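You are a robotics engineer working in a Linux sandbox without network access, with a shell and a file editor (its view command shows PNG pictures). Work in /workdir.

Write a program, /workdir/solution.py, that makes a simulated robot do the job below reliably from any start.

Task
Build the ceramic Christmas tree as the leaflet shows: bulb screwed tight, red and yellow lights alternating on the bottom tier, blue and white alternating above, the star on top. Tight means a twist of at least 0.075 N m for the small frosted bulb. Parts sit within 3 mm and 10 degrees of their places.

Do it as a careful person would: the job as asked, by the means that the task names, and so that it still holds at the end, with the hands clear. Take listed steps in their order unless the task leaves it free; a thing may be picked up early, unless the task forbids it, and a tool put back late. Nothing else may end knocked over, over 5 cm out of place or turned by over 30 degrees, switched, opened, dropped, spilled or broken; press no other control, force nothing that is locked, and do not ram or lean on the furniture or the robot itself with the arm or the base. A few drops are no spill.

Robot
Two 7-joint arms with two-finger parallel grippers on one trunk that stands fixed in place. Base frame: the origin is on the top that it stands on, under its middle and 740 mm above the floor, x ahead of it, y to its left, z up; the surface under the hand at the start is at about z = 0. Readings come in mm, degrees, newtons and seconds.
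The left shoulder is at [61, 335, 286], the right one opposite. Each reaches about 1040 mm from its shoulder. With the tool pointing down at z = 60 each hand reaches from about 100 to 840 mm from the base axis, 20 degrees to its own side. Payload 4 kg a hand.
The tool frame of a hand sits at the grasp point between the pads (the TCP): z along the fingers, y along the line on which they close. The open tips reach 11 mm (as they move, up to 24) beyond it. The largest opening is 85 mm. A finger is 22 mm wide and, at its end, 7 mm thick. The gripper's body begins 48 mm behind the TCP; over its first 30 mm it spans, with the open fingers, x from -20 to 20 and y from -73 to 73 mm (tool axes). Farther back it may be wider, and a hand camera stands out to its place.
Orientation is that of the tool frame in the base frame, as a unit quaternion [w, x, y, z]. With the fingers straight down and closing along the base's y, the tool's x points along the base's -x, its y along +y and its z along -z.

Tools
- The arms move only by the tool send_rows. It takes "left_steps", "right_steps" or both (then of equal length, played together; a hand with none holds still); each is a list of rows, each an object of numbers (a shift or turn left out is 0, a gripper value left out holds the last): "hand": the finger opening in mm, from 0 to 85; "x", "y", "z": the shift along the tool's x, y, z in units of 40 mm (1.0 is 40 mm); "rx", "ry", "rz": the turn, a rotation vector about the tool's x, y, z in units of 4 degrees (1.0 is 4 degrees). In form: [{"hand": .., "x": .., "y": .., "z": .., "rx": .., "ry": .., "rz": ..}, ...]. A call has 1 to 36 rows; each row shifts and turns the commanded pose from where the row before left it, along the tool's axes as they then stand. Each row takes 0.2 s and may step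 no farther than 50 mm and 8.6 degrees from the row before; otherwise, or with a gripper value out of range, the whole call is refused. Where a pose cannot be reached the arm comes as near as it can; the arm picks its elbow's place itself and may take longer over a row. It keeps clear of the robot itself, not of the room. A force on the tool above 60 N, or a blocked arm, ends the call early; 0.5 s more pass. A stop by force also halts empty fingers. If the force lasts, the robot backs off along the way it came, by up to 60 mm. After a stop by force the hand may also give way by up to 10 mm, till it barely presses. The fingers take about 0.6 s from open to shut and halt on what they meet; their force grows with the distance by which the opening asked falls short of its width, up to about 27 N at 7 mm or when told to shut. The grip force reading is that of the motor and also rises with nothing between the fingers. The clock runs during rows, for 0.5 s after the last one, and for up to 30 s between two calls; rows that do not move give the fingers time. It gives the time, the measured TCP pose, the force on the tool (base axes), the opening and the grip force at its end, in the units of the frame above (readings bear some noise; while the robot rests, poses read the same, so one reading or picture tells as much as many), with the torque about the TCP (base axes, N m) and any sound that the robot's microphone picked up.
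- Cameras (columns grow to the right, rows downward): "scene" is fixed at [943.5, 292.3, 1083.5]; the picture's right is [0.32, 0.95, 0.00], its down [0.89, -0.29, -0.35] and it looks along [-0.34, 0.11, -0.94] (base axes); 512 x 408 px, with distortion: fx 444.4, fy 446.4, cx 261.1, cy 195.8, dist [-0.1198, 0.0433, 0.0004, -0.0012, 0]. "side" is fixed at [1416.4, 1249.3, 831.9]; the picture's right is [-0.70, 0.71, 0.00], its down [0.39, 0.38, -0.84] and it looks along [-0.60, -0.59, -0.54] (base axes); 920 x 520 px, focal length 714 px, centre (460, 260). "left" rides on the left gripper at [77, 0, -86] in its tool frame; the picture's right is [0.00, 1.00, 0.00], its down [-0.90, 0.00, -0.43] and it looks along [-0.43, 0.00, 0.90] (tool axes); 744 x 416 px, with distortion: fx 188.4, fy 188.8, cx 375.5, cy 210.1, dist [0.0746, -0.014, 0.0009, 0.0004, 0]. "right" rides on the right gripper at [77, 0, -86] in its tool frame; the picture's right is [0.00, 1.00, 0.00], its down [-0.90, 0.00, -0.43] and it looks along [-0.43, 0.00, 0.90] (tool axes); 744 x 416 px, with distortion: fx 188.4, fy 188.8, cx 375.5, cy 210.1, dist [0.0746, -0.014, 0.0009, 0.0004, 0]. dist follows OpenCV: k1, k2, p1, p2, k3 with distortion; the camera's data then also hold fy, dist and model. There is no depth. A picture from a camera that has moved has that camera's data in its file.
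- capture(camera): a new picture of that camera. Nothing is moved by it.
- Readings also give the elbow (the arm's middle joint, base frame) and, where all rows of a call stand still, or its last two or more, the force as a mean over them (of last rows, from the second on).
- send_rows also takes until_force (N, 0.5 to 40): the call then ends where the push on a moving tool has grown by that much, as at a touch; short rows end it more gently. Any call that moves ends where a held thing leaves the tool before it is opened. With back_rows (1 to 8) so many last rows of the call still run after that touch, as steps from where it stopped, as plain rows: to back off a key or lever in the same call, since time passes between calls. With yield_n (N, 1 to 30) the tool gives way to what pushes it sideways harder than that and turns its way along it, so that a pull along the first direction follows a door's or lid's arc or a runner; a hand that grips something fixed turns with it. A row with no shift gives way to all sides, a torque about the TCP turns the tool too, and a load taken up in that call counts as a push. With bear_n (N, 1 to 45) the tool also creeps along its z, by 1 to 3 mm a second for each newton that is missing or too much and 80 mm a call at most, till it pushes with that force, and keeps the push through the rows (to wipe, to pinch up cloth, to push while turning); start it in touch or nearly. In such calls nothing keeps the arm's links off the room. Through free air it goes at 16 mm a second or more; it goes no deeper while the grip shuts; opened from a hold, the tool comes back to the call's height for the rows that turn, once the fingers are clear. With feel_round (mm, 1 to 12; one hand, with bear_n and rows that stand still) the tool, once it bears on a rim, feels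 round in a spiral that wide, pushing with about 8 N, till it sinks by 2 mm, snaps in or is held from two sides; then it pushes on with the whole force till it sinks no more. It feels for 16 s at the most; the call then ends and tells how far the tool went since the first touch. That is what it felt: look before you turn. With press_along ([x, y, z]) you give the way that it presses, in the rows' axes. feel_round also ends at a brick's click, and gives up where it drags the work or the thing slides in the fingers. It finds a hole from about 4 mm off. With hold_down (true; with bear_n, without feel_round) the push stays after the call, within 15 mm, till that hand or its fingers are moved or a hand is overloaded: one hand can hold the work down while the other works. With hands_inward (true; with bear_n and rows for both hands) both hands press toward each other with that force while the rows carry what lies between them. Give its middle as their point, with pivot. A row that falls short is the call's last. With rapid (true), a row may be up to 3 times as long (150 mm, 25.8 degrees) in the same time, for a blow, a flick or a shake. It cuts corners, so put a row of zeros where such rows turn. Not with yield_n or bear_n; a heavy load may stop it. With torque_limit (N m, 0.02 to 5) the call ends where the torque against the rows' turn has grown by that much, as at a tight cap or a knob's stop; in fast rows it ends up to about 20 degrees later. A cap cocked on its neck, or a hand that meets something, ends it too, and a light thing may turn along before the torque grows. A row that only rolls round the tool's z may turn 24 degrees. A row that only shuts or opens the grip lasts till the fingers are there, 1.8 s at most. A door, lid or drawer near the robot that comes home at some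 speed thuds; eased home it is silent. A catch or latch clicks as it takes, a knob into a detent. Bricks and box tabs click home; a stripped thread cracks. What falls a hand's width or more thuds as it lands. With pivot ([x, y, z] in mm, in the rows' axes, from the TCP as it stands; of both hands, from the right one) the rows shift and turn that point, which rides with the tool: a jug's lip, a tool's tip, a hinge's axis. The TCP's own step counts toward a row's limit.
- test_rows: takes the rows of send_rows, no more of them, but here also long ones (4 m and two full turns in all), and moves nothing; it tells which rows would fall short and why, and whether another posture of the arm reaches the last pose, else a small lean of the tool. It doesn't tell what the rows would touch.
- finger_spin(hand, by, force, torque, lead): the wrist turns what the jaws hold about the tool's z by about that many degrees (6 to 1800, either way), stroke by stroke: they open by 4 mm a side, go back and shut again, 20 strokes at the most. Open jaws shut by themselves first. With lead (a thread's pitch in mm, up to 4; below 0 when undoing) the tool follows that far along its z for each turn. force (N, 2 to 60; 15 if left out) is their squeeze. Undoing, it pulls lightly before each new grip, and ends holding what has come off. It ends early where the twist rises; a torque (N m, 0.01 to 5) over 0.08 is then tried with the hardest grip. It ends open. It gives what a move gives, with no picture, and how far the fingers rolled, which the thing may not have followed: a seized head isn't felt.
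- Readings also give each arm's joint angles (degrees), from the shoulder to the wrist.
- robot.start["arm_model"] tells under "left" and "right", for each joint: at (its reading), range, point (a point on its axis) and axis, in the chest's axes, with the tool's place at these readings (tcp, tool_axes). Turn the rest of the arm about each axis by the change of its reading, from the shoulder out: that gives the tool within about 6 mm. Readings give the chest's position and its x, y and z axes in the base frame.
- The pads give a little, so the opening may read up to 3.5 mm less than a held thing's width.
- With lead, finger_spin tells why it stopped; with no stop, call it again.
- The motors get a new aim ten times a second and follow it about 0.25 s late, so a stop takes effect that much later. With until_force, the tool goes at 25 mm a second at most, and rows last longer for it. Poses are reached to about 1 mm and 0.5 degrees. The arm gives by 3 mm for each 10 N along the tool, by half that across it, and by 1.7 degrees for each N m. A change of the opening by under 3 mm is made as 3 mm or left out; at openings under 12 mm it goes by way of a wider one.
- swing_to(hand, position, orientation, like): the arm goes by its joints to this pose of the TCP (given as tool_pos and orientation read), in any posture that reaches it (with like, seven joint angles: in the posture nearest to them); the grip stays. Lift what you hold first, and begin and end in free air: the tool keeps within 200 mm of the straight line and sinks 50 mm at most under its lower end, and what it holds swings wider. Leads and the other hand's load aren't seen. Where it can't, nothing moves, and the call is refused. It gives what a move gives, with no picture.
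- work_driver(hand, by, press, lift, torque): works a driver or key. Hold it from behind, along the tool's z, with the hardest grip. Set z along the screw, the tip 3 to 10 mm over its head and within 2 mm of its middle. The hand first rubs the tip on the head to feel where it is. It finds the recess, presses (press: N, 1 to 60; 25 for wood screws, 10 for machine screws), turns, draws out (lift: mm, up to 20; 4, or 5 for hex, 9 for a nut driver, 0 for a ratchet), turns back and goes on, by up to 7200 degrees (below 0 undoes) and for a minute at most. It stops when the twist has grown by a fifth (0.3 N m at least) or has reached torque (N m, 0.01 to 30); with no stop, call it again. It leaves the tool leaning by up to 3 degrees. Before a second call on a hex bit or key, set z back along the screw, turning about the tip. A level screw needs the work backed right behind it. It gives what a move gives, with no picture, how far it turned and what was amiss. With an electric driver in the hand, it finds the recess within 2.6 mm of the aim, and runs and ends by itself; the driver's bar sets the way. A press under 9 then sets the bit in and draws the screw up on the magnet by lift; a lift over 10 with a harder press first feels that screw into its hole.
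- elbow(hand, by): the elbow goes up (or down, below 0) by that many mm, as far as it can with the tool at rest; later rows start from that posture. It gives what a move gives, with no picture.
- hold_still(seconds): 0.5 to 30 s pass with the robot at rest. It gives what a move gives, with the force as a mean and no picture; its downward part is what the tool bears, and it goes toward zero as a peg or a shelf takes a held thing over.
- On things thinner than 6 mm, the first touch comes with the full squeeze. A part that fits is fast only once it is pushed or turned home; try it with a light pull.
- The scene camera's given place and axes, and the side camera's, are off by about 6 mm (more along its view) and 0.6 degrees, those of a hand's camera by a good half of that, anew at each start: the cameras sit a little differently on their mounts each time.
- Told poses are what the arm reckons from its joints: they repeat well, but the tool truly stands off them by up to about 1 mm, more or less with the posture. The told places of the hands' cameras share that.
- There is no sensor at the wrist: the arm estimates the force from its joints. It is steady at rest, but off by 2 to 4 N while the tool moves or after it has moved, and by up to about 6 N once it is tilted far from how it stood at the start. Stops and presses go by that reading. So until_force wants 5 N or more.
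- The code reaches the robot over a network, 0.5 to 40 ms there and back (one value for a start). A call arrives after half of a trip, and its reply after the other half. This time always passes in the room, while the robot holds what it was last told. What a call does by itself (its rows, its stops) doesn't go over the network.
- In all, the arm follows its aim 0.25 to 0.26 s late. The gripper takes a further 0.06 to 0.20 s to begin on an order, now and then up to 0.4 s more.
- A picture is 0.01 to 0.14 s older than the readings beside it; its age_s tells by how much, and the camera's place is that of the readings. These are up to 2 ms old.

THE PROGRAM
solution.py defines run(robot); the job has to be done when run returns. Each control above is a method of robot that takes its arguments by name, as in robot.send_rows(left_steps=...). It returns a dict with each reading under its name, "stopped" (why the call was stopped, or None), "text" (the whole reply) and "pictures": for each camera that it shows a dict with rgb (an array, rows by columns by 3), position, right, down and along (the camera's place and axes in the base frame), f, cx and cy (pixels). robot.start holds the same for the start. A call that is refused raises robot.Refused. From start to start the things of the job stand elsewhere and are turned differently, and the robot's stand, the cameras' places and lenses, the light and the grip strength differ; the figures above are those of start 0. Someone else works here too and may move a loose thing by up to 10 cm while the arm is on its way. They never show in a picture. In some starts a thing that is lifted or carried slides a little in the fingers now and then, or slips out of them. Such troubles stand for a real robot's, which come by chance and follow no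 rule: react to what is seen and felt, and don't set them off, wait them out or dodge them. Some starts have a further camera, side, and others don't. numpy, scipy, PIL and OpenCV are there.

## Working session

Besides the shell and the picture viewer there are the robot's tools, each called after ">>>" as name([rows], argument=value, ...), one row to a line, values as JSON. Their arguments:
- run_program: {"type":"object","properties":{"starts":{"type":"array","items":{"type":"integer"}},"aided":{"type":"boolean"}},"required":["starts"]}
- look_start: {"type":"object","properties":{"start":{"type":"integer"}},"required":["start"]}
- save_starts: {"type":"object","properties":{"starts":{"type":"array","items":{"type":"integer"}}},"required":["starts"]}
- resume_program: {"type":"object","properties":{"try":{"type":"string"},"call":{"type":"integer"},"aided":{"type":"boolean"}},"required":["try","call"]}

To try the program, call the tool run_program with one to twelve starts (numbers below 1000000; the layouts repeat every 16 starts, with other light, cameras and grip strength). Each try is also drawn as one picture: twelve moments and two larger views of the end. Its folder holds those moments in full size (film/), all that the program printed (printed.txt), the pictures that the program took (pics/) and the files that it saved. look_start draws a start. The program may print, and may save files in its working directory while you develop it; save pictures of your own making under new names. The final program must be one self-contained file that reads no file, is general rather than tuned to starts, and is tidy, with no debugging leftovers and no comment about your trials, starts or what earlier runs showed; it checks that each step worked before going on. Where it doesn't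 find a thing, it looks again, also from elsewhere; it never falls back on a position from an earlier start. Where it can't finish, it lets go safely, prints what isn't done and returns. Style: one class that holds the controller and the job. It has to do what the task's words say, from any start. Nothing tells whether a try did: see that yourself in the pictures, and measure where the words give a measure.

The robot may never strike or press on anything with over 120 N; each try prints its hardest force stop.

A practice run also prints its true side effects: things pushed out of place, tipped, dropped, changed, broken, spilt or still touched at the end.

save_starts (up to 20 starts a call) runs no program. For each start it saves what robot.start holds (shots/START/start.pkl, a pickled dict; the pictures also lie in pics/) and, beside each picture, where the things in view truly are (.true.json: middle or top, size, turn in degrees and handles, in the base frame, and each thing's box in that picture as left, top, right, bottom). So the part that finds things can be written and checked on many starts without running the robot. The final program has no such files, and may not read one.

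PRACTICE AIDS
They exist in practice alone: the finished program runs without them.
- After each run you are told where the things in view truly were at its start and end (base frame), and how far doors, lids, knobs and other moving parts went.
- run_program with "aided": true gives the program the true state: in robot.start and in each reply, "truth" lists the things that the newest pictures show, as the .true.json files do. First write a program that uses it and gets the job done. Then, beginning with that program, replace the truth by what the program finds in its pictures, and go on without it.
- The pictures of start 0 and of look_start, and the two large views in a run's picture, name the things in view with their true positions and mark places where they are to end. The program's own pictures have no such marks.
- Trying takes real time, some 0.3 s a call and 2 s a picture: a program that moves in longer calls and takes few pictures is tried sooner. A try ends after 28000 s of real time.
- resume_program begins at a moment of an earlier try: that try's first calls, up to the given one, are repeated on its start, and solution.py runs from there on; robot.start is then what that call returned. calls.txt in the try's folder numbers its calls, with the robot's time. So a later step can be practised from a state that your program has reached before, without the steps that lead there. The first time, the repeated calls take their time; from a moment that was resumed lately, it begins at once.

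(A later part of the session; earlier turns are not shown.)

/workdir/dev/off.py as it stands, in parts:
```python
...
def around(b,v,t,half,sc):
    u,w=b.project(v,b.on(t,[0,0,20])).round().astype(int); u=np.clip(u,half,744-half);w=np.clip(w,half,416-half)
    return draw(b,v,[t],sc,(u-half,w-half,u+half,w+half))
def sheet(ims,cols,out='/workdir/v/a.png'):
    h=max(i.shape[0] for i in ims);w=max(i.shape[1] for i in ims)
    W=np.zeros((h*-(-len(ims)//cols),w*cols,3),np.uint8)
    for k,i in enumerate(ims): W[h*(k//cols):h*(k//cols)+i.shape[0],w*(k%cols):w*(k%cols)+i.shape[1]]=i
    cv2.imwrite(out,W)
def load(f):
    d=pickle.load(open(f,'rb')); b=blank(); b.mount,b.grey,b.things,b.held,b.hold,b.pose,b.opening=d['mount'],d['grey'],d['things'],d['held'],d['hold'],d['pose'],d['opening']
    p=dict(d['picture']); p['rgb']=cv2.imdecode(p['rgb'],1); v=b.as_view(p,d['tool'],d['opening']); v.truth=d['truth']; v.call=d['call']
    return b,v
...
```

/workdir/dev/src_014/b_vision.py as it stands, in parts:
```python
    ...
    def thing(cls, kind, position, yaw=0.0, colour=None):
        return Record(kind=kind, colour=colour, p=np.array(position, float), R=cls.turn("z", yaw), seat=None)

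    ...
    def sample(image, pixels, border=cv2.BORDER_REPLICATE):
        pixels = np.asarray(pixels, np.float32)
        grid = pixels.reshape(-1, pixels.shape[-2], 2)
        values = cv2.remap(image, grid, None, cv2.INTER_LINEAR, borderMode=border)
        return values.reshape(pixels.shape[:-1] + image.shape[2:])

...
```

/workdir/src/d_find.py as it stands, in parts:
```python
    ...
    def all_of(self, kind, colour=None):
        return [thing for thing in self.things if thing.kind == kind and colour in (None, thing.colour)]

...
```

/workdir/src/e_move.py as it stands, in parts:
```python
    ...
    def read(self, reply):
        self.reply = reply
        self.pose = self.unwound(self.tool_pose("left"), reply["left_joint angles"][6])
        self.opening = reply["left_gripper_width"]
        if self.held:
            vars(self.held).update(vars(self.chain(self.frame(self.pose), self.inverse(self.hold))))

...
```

```bash
cd /workdir && cat src/e_move.py src/f_plan.py
```

```text
    # ------------------------------------------------------------------ keeping clear

    def obstacles(self, but=()):
        """The table, the furniture and the known things as prisms."""
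        prisms = [(600, 400, 0, 900, 900, 0, 0)]
        prisms += [((x0 + x1) / 2, (y0 + y1) / 2, 0, (x1 - x0) / 2, (y1 - y0) / 2, 0, top) for (x0, x1), (y0, y1), top in FURNITURE]
        for thing in self.things:
            if thing is not self.held and not any(thing is other for other in but):
                prisms += self.prisms(thing)
        return np.array(prisms)

    def bulk_points(self, thing):
        """Points all over a thing, in its own frame."""
        if thing.kind in BULK:
            return np.vstack([self.ring(radius, height, 48) for radius, top in BULK[thing.kind] for height in (0, top)])
        return np.vstack([corners for _, corners in self.convex_parts(thing)] + [np.zeros((1, 3))])

    def hand_gaps(self, pose, points, prisms):
        """The gaps between prisms and the arm, with these points of the tool's frame, at a pose."""
        prisms = prisms[self.gaps(pose[:3], prisms)[0] < 320]
        points = self.on(self.frame(pose), points)
        beside, above = self.gaps(points[points[:, 2] < prisms[:, 6].max() + 30], prisms)
        arm_beside, arm_above = self.gaps(self.posture(pose)[0], prisms)
        return np.r_[beside, arm_beside - 65], np.r_[above, arm_above - 65]

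    def headroom(self, pose, prisms, opening, margin=10):
        """How far the hand, with what it holds, can come down from a pose and still keep its margin; below 0 it is too low."""
        points = self.hand_points(round(opening))
        if self.held:
            points = np.r_[points, self.on(self.inverse(self.hold), self.bulk_points(self.held))]
        margins = np.where(prisms[:, 6] > 100, 4, margin)
        prisms = prisms + np.outer(margins, (0, 0, 0, 0, 0, 1, 1))
        beside, above = self.hand_gaps(pose, points, prisms)
        return above[beside < 0].min()

    def strain(self, pose):
        """How awkward a pose is for the arm; infinite where it is out of reach."""
        _, stretch, (twist, bend, roll) = self.posture(pose)
        if stretch > 722 or abs(twist) > 125 or not 12 < bend < 113 or abs(roll) > 168:
            return np.inf
        return (max(stretch - 670, 0) / 15 + max(abs(roll) - 135, 0) / 15 + max(bend - 100, 25 - bend, 0) / 5
                + max(abs(twist) - 80, 0) / 20)

    def cost(self, pose, opening, prisms, rise):
        """How awkward and how tight a pose is that is come to from rise above it."""
        strain = max(self.strain(pose), self.strain(self.raised(pose, rise)))
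        if strain == np.inf:
            return strain
        beside, above = self.hand_gaps(pose, self.hand_points(opening), prisms)
        room = np.maximum(beside - 1.5, 2.5 * above)
        if room.min() < (-0.7 if self.held else 0.3):
            return np.inf
        troubles = sum(np.linalg.norm(pose[:3] - other[:3]) < 15 and np.abs(self.wrap(pose - other))[3:].max() < 12 for other in self.barred)
        return strain + max(6 - room[:, 1:].min(), 0) ** 2 / 6 + abs(self.unwound(pose)[3] - self.pose[3]) / 200 + 2 * troubles

    # ------------------------------------------------------------------ moving

    @staticmethod
    def raised(pose, by):
        return pose + np.r_[0, 0, by, 0, 0, 0]

    def unwound(self, pose, roll=None):
        """The same pose with its yaw counted so that the last joint stays within its range between any two poses."""
        roll = self.posture(pose)[2][2] if roll is None else roll
        yaw = self.heading(self.on(self.frame(pose), -WRIST * UP) - self.shoulder) - roll - 170
        return np.r_[pose[:3], yaw + self.wrap(pose[3] - yaw), pose[4:]]

    def tool_pose(self, hand):
        w, x, y, z = self.reply[hand + "_orientation"]
        return self.pose_of(Record(p=self.reply[hand + "_tool_pos"], R=Rotation.from_quat((x, y, z, w)).as_matrix()))

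    def read(self, reply):
        self.reply = reply
        self.pose = self.unwound(self.tool_pose("left"), reply["left_joint angles"][6])
        self.opening = reply["left_gripper_width"]
        if self.held:
            vars(self.held).update(vars(self.chain(self.frame(self.pose), self.inverse(self.hold))))

    def rows(self, poses, step):
        """The rows that lead from pose to pose, with a halt at each."""
        rows = []
        for start, end in zip(poses, poses[1:]):
            count = int(max(np.linalg.norm((end - start)[:3]) / step, np.abs(end - start)[3:].sum() / 8.4)) + 1
            marks = [self.frame(pose) for pose in np.linspace(start, end, count + 1)]
            for here, there in zip(marks, marks[1:]):
                change = self.chain(self.inverse(here), there)
                values = np.r_[change.p / 40, Rotation.from_matrix(change.R).as_rotvec(degrees=True) / 4]
                rows.append(dict(zip(("x", "y", "z", "rx", "ry", "rz"), values.tolist())))
            rows.append({})
        return rows

    def call(self, control, **arguments):
        """Works one of the robot's controls, and notices where the held thing has slipped out."""
        try:
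            self.read(control(**arguments))
        except self.robot.Refused as refusal:
            raise RuntimeError(f"a move was refused: {refusal}") from refusal
        if self.held and self.opening < self.width - 4:
            slipped, self.held = self.held, None
            self.grip(self.width + 8)
            self.lose(slipped, "slipped out of the fingers")

    def send(self, rows, hand="left", **options):
        """Sends rows until they end or the robot stops."""
        for first in range(0, len(rows), 36):
            self.call(self.robot.send_rows, **{hand + "_steps": rows[first:first + 36]}, **options)
            if self.reply["stopped"]:
                break

    def move(self, *poses, step=40, opening=None):
        """Moves through free air."""
        rows = self.rows([self.pose] + [self.unwound(pose) for pose in poses], step)
        if opening is not None:
            rows[0]["hand"] = opening
        self.send(rows)
        if self.reply["stopped"] or np.linalg.norm((self.pose - poses[-1])[:3]) > 8:
            raise RuntimeError(f"the hand didn't get to its place ({self.reply['stopped']})")

    def feel(self, pose, step, force):
        """Moves slowly towards a pose until the hand meets something. Returns how far it stayed short."""
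        self.send(self.rows([self.pose, self.unwound(pose)], step), until_force=force)
        return np.linalg.norm((self.pose - pose)[:3])

    def grip(self, opening):
        self.send([{"hand": opening}])

    def route(self, waypoints, opening, least):
        """A way over these poses at the lowest height that clears everything, and its length; infinite if out of reach."""
        count = [int(max(np.linalg.norm((b - a)[:2]) / 12, np.abs(b - a)[3:].max() / 8)) + 2 for a, b in zip(waypoints, waypoints[1:])]
        marks = np.vstack([np.linspace(a, b, n) for a, b, n in zip(waypoints, waypoints[1:], count)])
        prisms = self.obstacles()
        marks[:, 2] = max([least] + [pose[2] - self.headroom(pose, prisms, opening) for pose in marks])
        if any(self.strain(pose) == np.inf for pose in marks[1:-1]):
            return np.inf, None
        way = [np.r_[pose[:2], max(pose[2], marks[0, 2]), pose[3:]] for pose in waypoints]
        return np.linalg.norm(np.diff(marks[:, :2], axis=0), axis=1).sum() + 5 * marks[0, 2], way

    def travel(self, goal, opening=None, least=0):
        """Goes to a pose, or as low over it as leaves room all round."""
        start, goal = self.pose, self.unwound(goal)

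        def inward(pose):
            offset = np.r_[max(pose[0], 500), pose[1]] - self.shoulder[:2]
            return np.r_[self.shoulder[:2] + offset * min(1, 600 / np.linalg.norm(offset)), 0, pose[3], 0, 0]

        width = max(self.opening, opening or 0)
        length, way = self.route([start, goal], width, least)
        if way is None or way[-1][2] > max(start[2], goal[2]) + 40:
            detour = self.route([start, inward(start), inward(goal), goal], width, least)
            way = detour[1] if detour[0] < length else way
        if way is None:
            raise RuntimeError("there is no clear way for the hand")
        way.append(self.raised(goal, max(-self.headroom(goal, self.obstacles(), width), 0)))
        for before, pose in zip([start] + way, way):
            pieces = int(np.abs(pose - before)[4:].sum() / 25) + 1 if np.abs(pose - before).max() > 0.5 else 0
            for mark in np.linspace(before, pose, pieces + 1)[1:]:
                self.move(mark, opening=opening)
                self.lift_elbow()
        if opening and abs(self.opening - opening) > 3:
            self.grip(opening)

    def lift_elbow(self):
        """Left to itself the arm swings its elbow aside, and so down towards the leaflet."""
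        if self.reply["left_elbow"][2] < 530 and abs(self.reply["left_joint angles"][2]) > 20:
            self.call(self.robot.elbow, hand="left", by=250)

    def withdraw(self, by):
        self.move(self.raised(self.pose, by), step=20)

    # ------------------------------------------------------------------ looking

    def look(self):
        return self.as_view(self.robot.capture(camera="left")["pictures"]["left"], self.frame(self.pose), self.opening)

    def look_from(self, x, y, yaw, height=260):
        """A view with the camera straight over a place."""
        def pose_at(turn, tilt):
            angles = (yaw + turn, 0, tilt)
            pose = np.r_[(x, y, height) - self.hand_axes(angles) @ (77, 0, -86), angles]
            return self.raised(pose, max(-self.headroom(pose, prisms, self.opening, 25), 0))

        prisms = self.obstacles()
        poses = [(pose_at(turn, tilt), abs(turn) / 30 + abs(tilt + 8) / 5) for turn in range(-180, 180, 30) for tilt in (-8, 8, -24)]
        pose = min(poses, key=lambda entry: self.strain(entry[0]) + entry[0][2] / 30 + entry[1])[0]
        self.travel(pose, least=height - 110)
        return self.without(self.look(), [self.held])

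    def look_round(self):
        """Views of the whole table, each time from somewhat other places."""
        x, y = self.random.uniform(-1, 1, 2) * (20, 50) * (self.troubles > 0)
        return [self.look_from(x + place[0], y + place[1], place[2]) for place in SURVEY]

    def survey(self):
        """Looks over the whole table, sets up the camera and finds the things."""
        views = self.look_round()
        self.calibrate(views)
        self.take_stock(views)
        x, y, _ = self.one("tray").p
        self.surveyed = self.calibrate(views + [self.look_from(x, y, yaw, 170) for yaw in (-270, -190, -110, -30)])
        if not self.surveyed:
            self.things = []
            raise RuntimeError("the tray's holes, by which the camera is set up, are not to be made out")

    def lose(self, thing, why):
        """Gives up a thing's place as unknown, with all that sits on it. The tiers on the base are kept as one."""
        self.lost_at = thing.p
        if thing.kind in TIERS and any(other.seat for other in self.all_of("large")) and len(self.load(thing)) > 1:
            self.adrift, self.inspected = True, False
        else:
            gone = self.load(thing)
            self.things = [other for other in self.things if not any(other is one for one in gone)]
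        raise RuntimeError(f"the {thing.kind} {why}")

    def search(self):
        """Looks for the missing things, first round the place where one was lost, then all over the table."""
        (x0, x1), (y0, y1) = TABLE
        if (self.missing() or self.adrift) and self.lost_at is not None:
            places = np.clip(self.ring(60, 0, 3, self.lost_at)[:, :2], (x0 + 70, y0 + 130), (x1 - 50, y1 - 50))
            self.lost_at = None
            self.take_stock([self.look_from(x, y, self.pose[3]) for x, y in places])
        if self.missing() or self.adrift:
            self.take_stock(self.look_round())

    # ------------------------------------------------------------------ choosing grips and places

    @staticmethod
    def seat(host, position, depth, period=15, spare=0.0, R=np.eye(3)):
        """A place on a host, or on the table. A thing enters it by depth, and may be let go spare above it."""
        return Record(host=host, p=np.array(position, float), R=R, depth=depth, turns=range(0, 360, period), spare=spare)

    def seat_frame(self, seat, turn=0):
        return self.chain(*[seat.host] if seat.host else [], seat, self.thing(None, (0, 0, 0), turn))

    def seated(self, kind, colour, seat, turn=0):
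        thing = self.thing(kind, (0, 0, 0), 0, colour)
        self.settle(thing, seat, turn)
        return thing

    def settle(self, thing, seat, turn):
        vars(thing).update(vars(self.seat_frame(seat, turn)), seat=seat if seat.host else None,
                           level=seat.p[2] + (seat.host.level if seat.host else 0))

    def sits(self, thing):
        """Whether a thing stands in the middle of its seat, and is turned as the leaflet asks."""
        local = self.chain(self.inverse(self.seat_frame(thing.seat)), thing)
        period = thing.seat.turns.step
        return np.hypot(*local.p[:2]) < 4 and abs(self.wrap(self.heading(local.R[:, 0]), period)) < 8

    def root(self, thing):
        return self.root(thing.seat.host) if thing.seat else thing

    def load(self, thing):
        """A thing and all that sits on it."""
        return [thing] + [one for other in self.things if other.seat and other.seat.host is thing for one in self.load(other)]

    def shift(self, thing, change):
        for one in self.load(thing):
            vars(one).update(vars(self.chain(change, one)))

    def free(self, seats):
        return [seat for seat in seats if not any(
            thing.seat and thing.seat.host is seat.host and np.allclose(thing.seat.p, seat.p) for thing in self.things)]

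    def tray_seats(self):
        return self.free([self.seat(tray, hole - 12 * UP, 12, spare=5) for tray in self.all_of("tray") for hole in TRAY_HOLES])

    def block_seats(self, kind):
        foot = {"star": STAR_FOOT, "bulb": BULB_HOLE - 12 * UP}.get(kind)
        return [self.seat(block, foot, 12) for block in self.all_of("block") if foot is not None]

    def stack_seats(self, kind):
        host, height, depth, period = STACK.get(kind, (None,) * 4)
        return [self.seat(under, height * UP, depth, period) for under in self.all_of(host) if self.root(under).kind == "base"]

    def socket_seats(self, colour):
        """The free sockets for a colour: every other one of its tier, counted from the same line on both tiers."""
        kind = next(kind for kind, colours in LIGHTS.items() if colour in colours)
        seats = []
        for tier in self.on_tree(kind):
            first = LIGHTS[kind].index(colour) + round(self.heading(self.one("large").R.T @ tier.R[:, 0]) / 60)
            seats += [self.seat(tier, socket * (1, 1, 0) + 10 * UP, 11.5) for socket in self.sockets(kind)[first % 2::2]]
        return self.free(seats)

    def on_tree(self, kind, colour=None):
        return [thing for thing in self.all_of(kind, colour) if thing.seat and self.root(thing).kind == "base"]

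    def hand_pose(self, frame, hold):
        return self.pose_of(self.chain(frame, hold))

    def peek_pose(self, thing, pose):
        """From a held tier's last pose, one in which the camera looks past the tier at what it is to go on."""
        back = self.hand_axes((pose[3], 0, 0))[:, 0] * max(BULK[thing.kind][0][0] + 30, 77)
        return pose + np.r_[70 * UP - back, 0, 0, 0]

    def placing(self, thing, hold, width, seats):
        """The easiest (cost, seat, turn) at which the hand can put in a thing that it holds like this."""
        prisms, opening = self.obstacles([thing]), round(width + 8)
        best = (np.inf, None, None)
        for seat in seats:
            for turn in seat.turns:
                pose = self.raised(self.hand_pose(self.seat_frame(seat, turn), hold), seat.spare)
                cost = self.cost(pose, opening, prisms, 45)
                if thing.kind in TIERS and seat.host and cost < best[0]:
                    cost += self.cost(self.peek_pose(thing, pose), opening, prisms, 0)
                best = min(best, (cost, seat, turn), key=lambda entry: entry[0])
            if best[0] < 0.8:
                break
        return best

    def taking(self, thing, style, prisms):
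        """The easiest way to take a thing in this style."""
        tilt, x, z, along, width = style
        axes = self.hand_axes((0, 0, tilt))
        turns = GRIPS[thing.kind].turns if self.upright(thing) else (0 if tilt > 0 else 180,)
        holds = [self.chain(self.thing(None, (0, 0, 0), turn), Record(p=along * UP - axes @ (x, 0, z), R=axes)) for turn in turns]
        best = Record(cost=np.inf)
        for tightness, spare in enumerate(GRIPS[thing.kind].spares):
            for hold in holds if best.cost > 2 else ():
                cost = tightness + self.cost(self.hand_pose(thing, hold), round(width + spare), prisms, 55)
                if cost < best.cost:
                    best = Record(cost=cost, hold=hold, along=along, width=width, opening=width + spare)
        return best

    def plan(self, thing, seats):
        """The easiest grip on a thing with which it can also be put in one of the seats, or None."""
        grips, prisms = GRIPS[thing.kind], self.obstacles([thing])
        styles = grips.upright if self.upright(thing) else grips.standing_up if self.upright(seats[0]) else grips.shifting
        best = Record(cost=np.inf)
        for rank, style in enumerate(styles):
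            if best.cost < 1 + 0.5 * rank:
                break
            option = self.taking(thing, style, prisms)
            option.cost += 0.5 * rank
            if option.cost < best.cost:
                option.cost += self.placing(thing, option.hold, option.width, seats)[0]
                best = min(best, option, key=lambda option: option.cost)
        return best if best.cost < np.inf else None

    def laying_seats(self, thing):
        """Clear places on the table, near a lying thing, from which it could be stood up with ease."""
        spots = np.array([(x, y, 0) for x in range(460, 701, 30) for y in range(120, 801, 30)], float)
        spots = spots[~self.covered(spots, [other for other in self.things if other is not thing], 45)]
        prisms, seats = self.obstacles([thing]), []
        for spot, heading in product(sorted(spots, key=lambda spot: np.linalg.norm(spot - thing.p)), range(0, 360, 30)):
            laid = self.laid(thing.kind, spot, heading)
            if self.taking(laid, GRIPS[thing.kind].standing_up[0], prisms).cost < 1.5:
                seats.append(self.seat(None, laid.p, 0, 180, R=laid.R))
                if len(seats) == 6:
                    break
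        return seats
```

```bash
cd /workdir && cat src/g_hand.py src/h_job.py src/z_run.py
```

```text
    # ------------------------------------------------------------------ taking and placing

    def refit(self, thing, view, whole=False):
        """Corrects a thing's pose from a view, with all on it or, if whole, all joined to it; or gives it up as lost."""
        view = self.without(view, [self.held] + self.load(thing)[1:])
        round_ = thing.kind in ("base", "peg", "bulb") and self.upright(thing)
        for spread in (2, 5):
            fitted = Record(**vars(thing))
            if thing.kind in BULK:
                fitted.p = np.r_[thing.p[:2], thing.level]
            self.fit(fitted, [view], (spread, spread, thing.kind in BULK, 0, 0, 0 if round_ else 1.5 * spread))
            thing.seen, thing.sharp = fitted.seen, fitted.sharp
            if not fitted.seen < 0.5:
                self.shift(self.root(thing) if whole else thing, self.chain(fitted, self.inverse(thing)))
                return
        self.lose(thing, "isn't where it was")

    def refit_held(self, view):
        """Finds how the held thing sits in the fingers now. Returns by how many degrees it has turned in them."""
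        held, before = self.held, Record(**vars(self.held))
        spread = np.array((1.5, 0.5, 1.5, 1, 2, 3) if held.kind in TIERS else (0.7, 0.3, 1.5, 1, 3, 0))
        self.fit(held, [view], spread, view.tool.R, 0.03)
        for sway in range(-24, 25, 8) if held.seen < (0.65 if held.kind in TIERS else 0.85) else ():
            best = Record(**vars(held))
            pads = Record(p=self.on(view.tool, 16 * UP), R=view.tool.R)
            vars(held).update(vars(self.chain(pads, Record(p=np.zeros(3), R=self.turn("y", sway)), self.inverse(pads), before)))
            self.fit(held, [view], spread + (1.5, 0, 1.5, 0, 2, 0), view.tool.R, 0.03)
            if held.sharp < best.sharp + 0.05:
                vars(held).update(vars(best))
        self.hold = self.chain(self.inverse(held), view.tool)
        return np.degrees(Rotation.from_matrix(held.R @ before.R.T).magnitude())

    def reach(self, thing, hold, opening, landmark):
        """Brings the open fingers round a thing, after a close look at it or at what it stands in."""
        self.aim = self.hand_pose(thing, hold)
        self.travel(self.raised(self.aim, 55), opening)
        self.refit(landmark, self.look())
        pose = self.hand_pose(thing, hold)
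        self.move(np.r_[pose[:2], self.pose[2], pose[3:]])
        if self.feel(pose, 5, 8) > 3 and self.feel(pose, 2, 8) > 3:
            self.lose(thing, "is in the fingers' way, or something near it")

    def pick(self, thing, plan):
        self.inspected = False
        self.reach(thing, plan.hold, plan.opening, thing)
        self.grip(0)
        if abs(self.opening - plan.width) > 3:
            self.grip(plan.opening)
            self.lose(thing, "didn't come between the fingers")
        tool = self.frame(self.pose)
        across = tool.R[:, 1]
        thing.p = thing.p + across * (across @ (tool.p - self.on(thing, plan.along * UP)))
        self.origin = thing.seat or self.seat(None, thing.p, 0, 360, R=thing.R)
        self.held, self.hold, self.width, thing.seat = thing, self.chain(self.inverse(thing), tool), self.opening, None
        self.draw_out()
        self.move(self.raised(self.pose, 18), step=6)

    def draw_out(self):
        """Where the held thing reaches under the tree, draws it out from there."""
        for large in self.on_tree("large"):
            under = 4 - self.gaps(self.on(self.held, self.bulk_points(self.held)), self.prisms(large)[:1])[0].min()
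            if under > 0 and self.held.p[2] < large.p[2] - 10:
                away = (self.held.p - large.p) * (1, 1, 0)
                lifted = self.raised(self.pose, 2)
                self.move(lifted, lifted + np.r_[away * under / np.linalg.norm(away), 0, 0, 0], step=4)

    def over_seat(self, seat, turn, height, offset=(0, 0)):
        """The pose that holds the held thing at a height over its place in a seat."""
        return self.hand_pose(self.seat_frame(seat, turn), self.hold) + np.r_[offset, height, 0, 0, 0]

    def line_up(self, host):
        """Looks at the held thing and at what it is to go on. Returns the view, and how far the thing has turned."""
        view = self.look()
        turned = self.refit_held(view)
        if host:
            self.refit(host, view, whole=True)
        return view, turned

    def height_in(self, seat):
        return (self.held.p - self.seat_frame(seat).p)[2]

    def insert(self, seat, turn):
        """Lowers the held thing into a seat. Where it meets the rim, looks again and tries a little to the side."""
        tier = self.held.kind in TIERS
        force = 10 if tier else 6
        for offset in [(0, 0), (0, 0), *self.ring(1.5, 0, 5)[:, :2], *self.ring(3, 0, 8)[:, :2]]:
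            self.feel(self.over_seat(seat, turn, seat.depth + 4, offset), 5, force)
            self.feel(self.over_seat(seat, turn, seat.spare - 3, offset), 1.5, force)
            if seat.spare + 2.5 < self.height_in(seat) < seat.depth - 5:
                self.feel(self.over_seat(seat, turn, seat.spare - 3, offset), 1, force + 6)
            if self.height_in(seat) < max(seat.spare + 2.5, seat.depth - 7):
                return
            view, _ = self.line_up(None if tier else seat.host)
            if not tier:
                # A picture leaves open how far off a small thing is; that it stands on the rim settles it.
                sight = self.held.p - view.eye
                self.held.p = self.held.p + sight / sight[2] * np.clip(seat.depth - 0.3 - self.height_in(seat), -4, 4)
                self.hold = self.chain(self.inverse(self.held), self.frame(self.pose))
            self.move(self.raised(self.pose, 5), step=5)
        raise RuntimeError(f"the {self.held.kind} doesn't go into its place")

    def approach(self, seats):
        """Brings the held thing close over the easiest of these seats. Returns that seat and the turn, or None."""
        thing = self.held
        for _ in range(3):
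            _, seat, turn = self.placing(thing, self.hold, self.width, seats)
            if seat is None:
                return None
            self.aim = self.over_seat(seat, turn, 0)
            hidden = thing.kind in TIERS and seat.host
            if hidden:
                self.travel(self.peek_pose(thing, self.aim))
                self.line_up(seat.host)
            self.travel(self.over_seat(seat, turn, seat.depth + (25 if thing.kind == "star" else 12)))
            if self.line_up(None if hidden else seat.host)[1] < 5:
                break
        return seat, turn

    def place(self, seats):
        """Puts the held thing into one of the seats, and checks it there. Returns whether one could be reached."""
        thing, spot = self.held, self.approach(seats)
        if spot:
            self.insert(*spot)
            self.held = None
            self.grip(self.width + 8)
            self.settle(thing, *spot)
            self.withdraw(45)
            self.confirm(thing, self.look())
        return bool(spot)

    def confirm(self, thing, view):
        self.refit(thing, view)
        if thing.seat and not self.sits(thing):
            thing.seat = None
            raise RuntimeError(f"the {thing.kind} sits askew")

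    # ------------------------------------------------------------------ the job

    def loose_lights(self, colour=None):
        """The lights that aren't on the tree: lying ones first, then the nearest."""
        lights = [peg for peg in self.all_of("peg", colour) if not peg.seat or peg.seat.host.kind == "tray"]
        return sorted(lights, key=lambda peg: (self.upright(peg), peg.seat is not None, np.linalg.norm(peg.p - self.pose[:3])))

    def moves(self, things, goals):
        """The moves (thing, seats) that may get one of these things towards the goals, the most direct first."""
        for thing in things:
            yield thing, goals
        for thing in things:
            if thing.kind == "peg" and not thing.seat:
                yield thing, self.tray_seats()
        for thing in things:
            if not self.upright(thing):
                yield thing, self.laying_seats(thing)
        for thing, peg in product(things, self.loose_lights()):
            if not peg.seat and 0 < np.linalg.norm(peg.p - thing.p) < 80:
                yield peg, self.tray_seats()

    def bring(self, things, goals):
        """Makes the next move that gets one of these things towards one of the goals."""
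        if not things or not goals:
            raise RuntimeError("a part is not to be seen")
        seats = goals if any(thing is self.held for thing in things) else []
        if not self.held:
            plans = ((thing, seats, self.plan(thing, seats)) for thing, seats in self.moves(things, goals) if seats)
            thing, seats, plan = next((entry for entry in plans if entry[2]), (None,) * 3)
            if not plan:
                self.lose(things[0], "offers no grip")
            self.pick(thing, plan)
        if not self.place(seats):
            self.barred.append(self.aim)
            self.put_away()

    def put_away(self):
        """Parks the held thing in the tray, or puts it back."""
        thing = self.held
        if not (thing.kind == "peg" and self.place(self.tray_seats()) or self.place([self.origin])):
            raise RuntimeError(f"there is no place for the {thing.kind}")

    def stack(self, kind):
        """Sets a part on the one under it. Lights that the large tier would cover or hem in go to the tray first."""
        close = [peg for peg in self.loose_lights() if kind == "large" and not peg.seat
                 and np.linalg.norm((self.on(peg, 20 * UP) - self.one("base").p)[:2]) < (112 if self.upright(peg) else 140)]
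        if close:
            self.bring(close, self.tray_seats())
        else:
            self.bring(self.all_of(kind), self.stack_seats(kind))

    def set_light(self, colour):
        self.bring(self.loose_lights(colour), self.socket_seats(colour))

    def spin(self, degrees):
        """Turns the bulb. Returns whether the twist rose to the tight one, and after how many degrees."""
        self.call(self.robot.finger_spin, hand="left", by=degrees, torque=TIGHT, lead=np.copysign(2.5, degrees), force=20)
        rolled = abs(self.reply.get("fingers rolled", 0))
        self.wound += np.copysign(rolled, degrees)
        return "twist" in (self.reply["stopped"] or ""), rolled

    def screw_bulb(self):
        """Screws the bulb in until, well down its thread, it doesn't give to a second try."""
        if not self.on_tree("bulb"):
            self.wound = 0
            return self.stack("bulb")
        bulb = self.one("bulb")
        self.settle(bulb, bulb.seat, 0)
        hold = Record(p=(49 - min(self.wound / 144, 6)) * UP, R=self.hand_axes((0, 0, 0)))
        holds = [self.chain(self.thing(None, (0, 0, 0), turn), hold) for turn in range(0, 360, 10)]
        self.reach(bulb, min(holds, key=lambda hold: abs(self.posture(self.hand_pose(bulb, hold))[2][2])), 36, self.one("base"))
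        for _ in range(6):
            stiff, rolled = self.spin(1000)
            self.tight = stiff and rolled < 40 and self.wound > 540
            if self.tight or self.wound > 1900:
                break
            if stiff and self.wound <= 540:
                self.spin(-180)
        self.withdraw(45)
        if not self.tight:
            self.wound = min(self.wound, 720)
            self.lose(bulb, "doesn't get tight")

    def inspect(self):
        """Looks at the finished tree from all round, and ends high over it."""
        large = self.one("large")
        for x, y, _ in self.on(large, self.sockets("large")):
            view = self.look_from(x, y, self.pose[3])
            for peg in self.on_tree("peg"):
                if np.hypot(*(peg.p[:2] - (x, y))) < 35:
                    self.confirm(peg, view)
        self.confirm(self.one("star"), self.look_from(*self.on(self.one("star"), (0, 45, 0))[:2], self.pose[3], 360))
        self.inspected = True

    def open_steps(self):
        """What is still to do, in the leaflet's order, as (name, next move)."""
        if not self.surveyed:
            yield "finding the parts", self.survey
        if not self.tight:
            yield "screwing the bulb tight", self.screw_bulb
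        for kind in ("large", "medium", "top", "star"):
            if not self.on_tree(kind):
                yield f"setting on the {kind}" + " tier" * (kind in LIGHTS), partial(self.stack, kind)
            for colour in LIGHTS.get(kind, ()):
                if len(self.on_tree("peg", colour)) < PARTS["peg", colour]:
                    yield f"setting the {colour} lights", partial(self.set_light, colour)
        if not self.inspected:
            yield "checking the tree", self.inspect

    def get_ready(self):
        """Lifts both hands, and parks the right one."""
        for hand in ("left", "right"):
            pose = self.tool_pose(hand)
            way = [pose, self.raised(pose, max(340 - pose[2], 1))] + [np.r_[400, -250, 340, 0, 0, 0]] * (hand == "right")
            self.send(self.rows(way, 40), hand)
        self.move(np.r_[540, 720, 340, -20, 0, 0])

    def recover(self):
        """After trouble: gets the hand clear, and looks for what is missing."""
        if self.aim is not None:
            self.barred.append(self.aim)
        self.aim = None
        if self.pose[2] < 200:
            self.withdraw(30)
        if self.surveyed:
            self.search()

    def let_go(self):
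        """Sets down what the hand holds, at worst right where it is, and lifts the hand."""
        if self.held and not self.attempt(self.put_away) and self.held:
            self.attempt(partial(self.feel, self.raised(self.pose, -self.held.p[2] - 3), 3, 6))
            self.held = None
            self.attempt(partial(self.grip, min(self.width + 14, 85)))
        self.attempt(partial(self.withdraw, 60))

    def attempt(self, action):
        """Returns whether an action went through without trouble."""
        try:
            action()
        except RuntimeError as trouble:
            print(f"Trouble: {trouble}.")
            self.troubles += 1
            return False
        return True

    def build(self):
        """Works through the open steps, until there are none or the troubles have no end."""
        self.attempt(self.get_ready)
        failures = 0
        for _ in range(120):
            steps = list(self.open_steps())
            if not steps:
                print("The tree is built.")
                return
            failures = 0 if self.attempt(steps[0][1]) else failures + 1
            if failures > 7 or self.troubles > 30:
                break
            if failures:
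                self.attempt(self.recover)
        self.let_go()
        print("Not done:", ", ".join(name for name, _ in self.open_steps()) + ".")


def run(robot):
    TreeBuilder(robot).build()
```

```bash
cd /workdir && cat dev/debug.py dev/off.py dev/ed.py dev/w5.py dev/w6.py dev/w7.py dev/mk.sh; ls runs runs/018 runs/018/* | head -80
```

```text
import sys, pickle, time, traceback
np.set_printoptions(suppress=True, precision=1, linewidth=250)


LOG = open("log.txt", "w")


class Debug(TreeBuilder):
    n = 0
    def log(self, *a):
        print(f"[{self.reply['t']:.0f}|{self.calls}]", *a, file=LOG, flush=True)
    calls = 0
    def read(self, reply):
        self.calls += 1
        super().read(reply)
        if reply.get("stopped") and "as much as was asked" not in reply["stopped"]:
            self.log("STOP", reply["stopped"][:110], reply["left_ft_force"], self.pose)
        for line in reply["text"].split("\n"):
            if "sound" in line or "heard" in line or "micro" in line:
                self.log("SOUND", line)
    def look(self):
        self.calls += 1
        r = self.robot.capture(camera="left")
        self.truth = r.get("truth") or []
        view = self.as_view(r["pictures"]["left"], self.frame(self.pose), self.opening)
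        view.n = self.n
        ok, jpg = cv2.imencode(".png", view.picture["rgb"])
        pickle.dump(dict(picture={**view.picture, "rgb": jpg}, tool=view.tool, opening=self.opening, mount=self.mount, grey=self.grey,
                         things=self.things, held=self.held, hold=self.hold, truth=self.truth, pose=self.pose, call=self.calls), open(f"v{self.n:03d}.pkl", "wb"))
        self.n += 1
        return view
    def error(self, thing):
        mid = {"peg": 18, "base": 23, "large": 30.5, "medium": 29, "top": 31}.get(thing.kind)
        name = thing.colour + " peg" if thing.colour else thing.kind
        T = [t for t in self.truth if name in t["name"]]
        if not T or mid is None:
            return ""
        c = self.on(thing, mid * UP)
        t = min(T, key=lambda t: np.linalg.norm(c - t["centre"]))
        return f"err {c - t['centre']} truetilt {t['tilt']}"
    def name(self, t):
        return (t.colour or "") + t.kind
    def refit(self, thing, view, *a, **k):
        p, R = thing.p, thing.R
        try:
            super().refit(thing, view, *a, **k)
        finally:
            self.log(f"  v{view.n} refit", self.name(thing), f"seen {thing.seen:.2f}/{thing.sharp:.1f} d", thing.p - p, Rotation.from_matrix(thing.R @ R.T).as_rotvec(degrees=True), self.error(thing))
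    def refit_held(self, view):
        t = self.held; p, R = t.p, t.R
        turned = super().refit_held(view)
        self.log(f"  v{view.n} held", self.name(t), f"seen {t.seen:.2f}/{t.sharp:.1f} d", (t.p - p) @ view.tool.R, Rotation.from_matrix(t.R @ R.T).as_rotvec(degrees=True) @ view.tool.R, self.error(t), "w", self.opening)
        return turned
    def pick(self, thing, plan):
        self.log("PICK", self.name(thing), thing.p, "lying" * int(thing.R[2, 2] < .5), "pose", self.hand_pose(thing, plan.hold).round(), f"cost {plan.cost:.1f} open", plan.opening)
        super().pick(thing, plan)
    def insert(self, seat, turn):
        self.log("  insert", seat.host and seat.host.kind, self.over_seat(seat, turn, 0).round(), "j", np.round(self.reply["left_joint angles"]))
        self.into = seat
        try:
            super().insert(seat, turn)
        finally:
            self.into = None
    into = None
    def feel(self, pose, step, force):
        short = super().feel(pose, step, force)
        if self.into and step < 2:
            self.log("    poke at", self.held.p - self.seat_frame(self.into).p, bool(self.reply["stopped"]))
        elif short > 1.5 or self.reply["stopped"]:
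            self.log("    feel short", (self.pose - pose)[:3], self.reply["left_ft_force"], bool(self.reply["stopped"]))
        return short
    def attempt(self, action):
        def logged():
            try:
                action()
            except RuntimeError as e:
                self.log("TROUBLE", e, self.pose, "j", np.round(self.reply["left_joint angles"]))
                raise
        return super().attempt(logged)
    def lift_elbow(self):
        z, n = self.reply["left_elbow"][2], self.calls
        super().lift_elbow()
        if self.calls > n and z < 440: self.log("    elbow", z, self.reply["left_elbow"][2], self.pose.round())
    def calibrate(self, views):
        ok = super().calibrate(views)
        self.log("CALIB", ok, np.round(self.mount, 2).tolist())
        return ok
    def take_stock(self, views):
        before = list(self.things); t0 = time.process_time()
        super().take_stock(views)
        new = [t for t in self.things if not any(t is b for b in before)]
        self.log("STOCK", len(views), "missing", self.missing(), f"cpu {time.process_time() - t0:.0f}",
                 [f"{self.name(t)} {t.p} {t.seen:.2f}" for t in new if len(new) < 5 or t.seen < .85])


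class Spy:
    def __init__(self, robot):
        self.r = robot
    def __getattr__(self, name):
        return getattr(self.r, name)
    def finger_spin(self, **k):
        r = self.r.finger_spin(**k)
        print("SPIN", k, r["stopped"], r.get("fingers rolled"), r["left_tool_pos"], r["left_gripper_width"], file=LOG, flush=True)
        return r


def run(robot):
    b = Debug(Spy(robot))
    try:
        b.build()
    except Exception:
        b.log(traceback.format_exc()); print("CRASH", sys.exc_info()[1])
    b.log("END cpu", round(time.process_time()))
import sys,pickle,numpy as np,cv2,glob,time
from scipy.spatial.transform import Rotation as Rot
np.set_printoptions(suppress=True,precision=2,linewidth=200)
exec(''.join(open(f).read() for f in sorted(glob.glob('/workdir/src/[a-y]_*.py'))),globals())
def blank():
    b=TreeBuilder.__new__(TreeBuilder); b.mount=np.zeros(6); b.grey=np.array([150,135,120.]); b.random=np.random.default_rng(0); b.held=None; b.things=[]; b.shoulder=np.array([61,335,286.]); b.pose=np.array([550,500,200,-180,0,0.]); b.opening=85; b.barred=[]; b.adrift=False; b.troubles=0; return b
def vw(b,f):
    p=pickle.load(open(f,'rb')); q=p['left_orientation']
    v=b.as_view(p,Record(p=np.array(p['left_tool_pos']),R=Rot.from_quat(q[1:]+q[:1]).as_matrix()),p['left_gripper_width']); return v
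def truth(V):
    T={}
    for v in V:
        for t in v.picture['truth']: T[(t['name'],tuple(t['centre']))]=t
    return list(T.values())
def draw(b,v,things,sc=3,box=None,mask=False):
    im=(255*(v.picture['rgb'][...,::-1]/255)**.8).astype(np.uint8)
    if mask: im[v.free==0,2]=im[v.free==0,2]//2+70
    im=cv2.resize(im,None,fx=sc,fy=sc,interpolation=cv2.INTER_CUBIC)
    for t in things:
        for _,name,P,st in b.edges(t,[v],1):
            uv=(b.project(v,b.on(t,P))+.5)*sc-.5
            for a in uv: cv2.circle(im,(int(round(a[0])),int(round(a[1]))),0 if sc<4 else 1,(255,0,255) if t.colour!='red' else (255,255,0),-1)
    if box is not None: im=im[box[1]*sc:box[3]*sc,box[0]*sc:box[2]*sc]
    return im
def around(b,v,t,half,sc):
    u,w=b.project(v,b.on(t,[0,0,20])).round().astype(int); u=np.clip(u,half,744-half);w=np.clip(w,half,416-half)
    return draw(b,v,[t],sc,(u-half,w-half,u+half,w+half))
def sheet(ims,cols,out='/workdir/v/a.png'):
    h=max(i.shape[0] for i in ims);w=max(i.shape[1] for i in ims)
    W=np.zeros((h*-(-len(ims)//cols),w*cols,3),np.uint8)
    for k,i in enumerate(ims): W[h*(k//cols):h*(k//cols)+i.shape[0],w*(k%cols):w*(k%cols)+i.shape[1]]=i
    cv2.imwrite(out,W)
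def load(f):
    d=pickle.load(open(f,'rb')); b=blank(); b.mount,b.grey,b.things,b.held,b.hold,b.pose,b.opening=d['mount'],d['grey'],d['things'],d['held'],d['hold'],d['pose'],d['opening']
    p=dict(d['picture']); p['rgb']=cv2.imdecode(p['rgb'],1); v=b.as_view(p,d['tool'],d['opening']); v.truth=d['truth']; v.call=d['call']
    return b,v
def nearest(b,v,kinds=('peg',)):
    if b.held: return b.held
    return min([t for t in b.things if t.kind in kinds],key=lambda t:np.linalg.norm(t.p[:2]-v.tool.p[:2]))
def sub(f,a,b):
    f='/workdir/src/'+f; s=open(f).read(); assert s.count(a)==1,(f,a,s.count(a)); open(f,'w').write(s.replace(a,b))
def between(f,a,b,new):
    f='/workdir/src/'+f; s=open(f).read(); assert s.count(a)==1,(f,a,s.count(a)); i=s.index(a); j=s.index(b,i+1) if b else len(s); open(f,'w').write(s[:i]+new+s[j:])
exec(open('/workdir/dev/off.py').read())
ims=[]
for a in sys.argv[1:]:
    r,s,n,kind=a.split(':')
    b,v=load(f'runs/{r}_start{s}/v{int(n):03d}.pkl')
    ts=[t for t in b.things if t.kind==kind or t.colour==kind]
    t=b.held if kind=='held' else min(ts,key=lambda t:np.linalg.norm(t.p[:2]-(v.tool.p[:2] if v.tool.p[2]<160 or kind!='white' else v.eye[:2])))
    half=int(np.clip(9000/np.linalg.norm(t.p-v.eye),30,75))
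    im=cv2.resize(around(b,v,t,half,5),(400,400),interpolation=cv2.INTER_AREA); cv2.putText(im,a,(5,15),0,.5,(0,255,255)); ims.append(im)
sheet(ims,4)
exec(open('/workdir/dev/off.py').read())
b=blank()
for r in sys.argv[1:]:
  for dd in sorted(glob.glob(f'runs/{r}_start*')):
    prev=False; n=0
    for f in sorted(glob.glob(dd+'/v*.pkl')):
        d=pickle.load(open(f,'rb')); h=d['held']
        if h is not None and not prev:
            mid={"peg":18,"large":30.5,"medium":29,"top":31}.get(h.kind)
            name=h.colour+' peg' if h.colour else h.kind
            T=[t for t in d['truth'] if name in t['name']]
            if mid and T:
                n+=1
                c=b.on(h,mid*UP); t=min(T,key=lambda t:np.linalg.norm(c-t['centre']))
                e=(t['centre']-c)@d['tool'].R; tl=np.degrees(np.arccos(np.clip(h.R[2,2],-1,1)))
                if np.abs(e).max()>1.9 or abs(tl-t['tilt'])>2.5: print(f[5:],name,'shift(tool)',e.round(1),'tilt',round(tl),t['tilt'],'hand tilt',round(d['pose'][5]),'w',d['opening'])
        prev=h is not None
    print(dd,n)
print(t)
exec(open('/workdir/dev/off.py').read())
import re
# collect pre-grasp views of standing pegs
out=[]
for dd in sorted(glob.glob('runs/014_start*')+glob.glob('runs/018_start*')):
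    L=open(dd+'/log.txt').read().split('\n')
    for i,l in enumerate(L):
        if 'PICK' in l and 'peg' in l and 'lying' not in l:
            m=re.search(r'v(\d+) refit (\w+)peg seen (\S+?)/',' '.join(L[i+1:i+3]))
            if not m or float(m[3])<.8: continue
            b,v=load(f'{dd}/v{int(m[1]):03d}.pkl')
            t=min(b.all_of('peg',m[2]),key=lambda t:np.linalg.norm(t.p[:2]-v.tool.p[:2]))
            if abs(t.p[2])>1: continue
            T=min([q for q in v.truth if m[2] in q['name']],key=lambda q:np.linalg.norm(t.p[:2]-q['centre'][:2]))
            c=np.array(T['centre']); prior=t.p.copy()
            g=b.thing('peg',t.p,0,t.colour); b.fit(g,[v],(2,2,0,0,0,0))
            s=c-v.eye; u=s*(1,1,0)/np.hypot(*s[:2]); ang=np.degrees(np.arctan2(np.hypot(*s[:2]),-s[2]))
            out.append((dd,int(m[1]),m[2],ang,(g.p-c)@u,(prior-c)@u,(g.p-c)@np.cross(UP,u),b.pose[5],b.pose[3]))
pickle.dump(out,open('/tmp/pre.pkl','wb'))
for col in ('red','yellow','blue','white'):
    for lo,hi in ((0,8),(8,20),(20,35),(35,48),(48,70)):
        A=np.array([o[3:7] for o in out if o[2]==col and lo<=o[3]<hi])
        if len(A): print(col,lo,hi,len(A),'ang %.0f'%A[:,0].mean(),'fit %.2f+-%.2f'%(A[:,1].mean(),A[:,1].std()),'prior %.2f+-%.2f'%(A[:,2].mean(),A[:,2].std()),'side %.2f+-%.2f'%(A[:,3].mean(),A[:,3].std()))
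#!/bin/bash
cd /workdir
if [ "$1" = final ]; then cat src/*.py > solution.py; else cat src/[a-y]_*.py dev/debug.py > solution.py; fi
python3 -m py_compile solution.py && wc -l solution.py
runs:
002_start14
003_start0
004_start0
005_start0
006_start0
007_start0
008_start0
009_start0
010_start0
011_start1
011_start2
011_start3
011_start4
011_start5
011_start6
011_start7
011_start8
012_start0
012_start10
012_start11
012_start12
012_start13
012_start14
012_start15
012_start9
013_start0
013_start5
014_start1
014_start11
014_start13
014_start14
014_start15
014_start2
014_start3
014_start4
014_start6
014_start7
015_start0
016_start11
017_start13
018_start1
018_start10
018_start12
018_start13
018_start14
018_start3
018_start4
018_start7
018_start8
018_start9ls: cannot access 'runs/018': No such file or directory
ls: cannot access 'runs/018/*': No such file or directory
```

```bash
cd /workdir && export OMP_NUM_THREADS=1 && python3 - <<'E'
exec(open('/workdir/dev/off.py').read())
out=pickle.load(open('/tmp/pre.pkl','rb'))
sel=[o for o in out if o[3]>33]
print(len(out),len(sel))
ims=[]
import random
random.seed(1)
for o in random.sample(sel,8):
    b,v=load(f'{o[0]}/v{o[1]:03d}.pkl')
    t=min(b.all_of('peg',o[2]),key=lambda t:np.linalg.norm(t.p[:2]-v.tool.p[:2]))
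    T=min([q for q in v.truth if o[2] in q['name']],key=lambda q:np.linalg.norm(t.p[:2]-q['centre'][:2]))
    c=np.array(T['centre']); g=b.thing('peg',(c[0],c[1],0),0,t.colour)
    print(o[:5],T['centre'],T.get('size'),np.linalg.norm(v.eye-c))
    ims.append(cv2.resize(around(b,v,g,32,8),(400,400),interpolation=cv2.INTER_AREA))
sheet(ims,4)
print(T)
E
```

```text
169 25
('runs/014_start13', 50, 'white', np.float64(34.2561535623799), np.float64(1.4823777534299383)) [410.0, 545.0, 18.0] [13.0, 12.0, 36.0] 172.2155708973286
('runs/018_start14', 32, 'yellow', np.float64(34.65715063862656), np.float64(1.505795251761467)) [735.0, 337.0, 18.0] [13.0, 12.0, 36.0] 172.50554518615226
('runs/014_start1', 86, 'blue', np.float64(34.01687634076802), np.float64(0.55225741238453)) [719.0, 433.0, 18.0] [13.0, 12.0, 36.0] 171.53953461628132
('runs/014_start2', 62, 'blue', np.float64(40.597385871389), np.float64(1.4663697748982334)) [704.0, 602.0, 18.0] [13.0, 12.0, 36.0] 163.8706648113316
('runs/014_start11', 26, 'yellow', np.float64(34.04280740178531), np.float64(1.227648379468162)) [401.0, 512.0, 18.0] [13.0, 12.0, 36.0] 174.4577948816692
('runs/018_start12', 38, 'red', np.float64(47.224456216567006), np.float64(1.8198643692760492)) [711.0, 835.0, 18.0] [13.0, 12.0, 36.0] 159.29972460510436
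('runs/018_start10', 67, 'blue', np.float64(39.82393009403801), np.float64(1.6617039287463347)) [629.0, 805.0, 18.0] [13.0, 12.0, 36.0] 162.907508178363
('runs/018_start14', 55, 'white', np.float64(34.390912919332195), np.float64(2.491911624126951)) [410.0, 598.0, 18.0] [13.0, 12.0, 36.0] 171.8405686187329
{'name': 'white peg light', 'centre': [410.0, 598.0, 18.0], 'size': [13.0, 12.0, 36.0], 'yaw': 39.0, 'tilt': 0, 'foot_top_z': [0.0, 36.0]}
```

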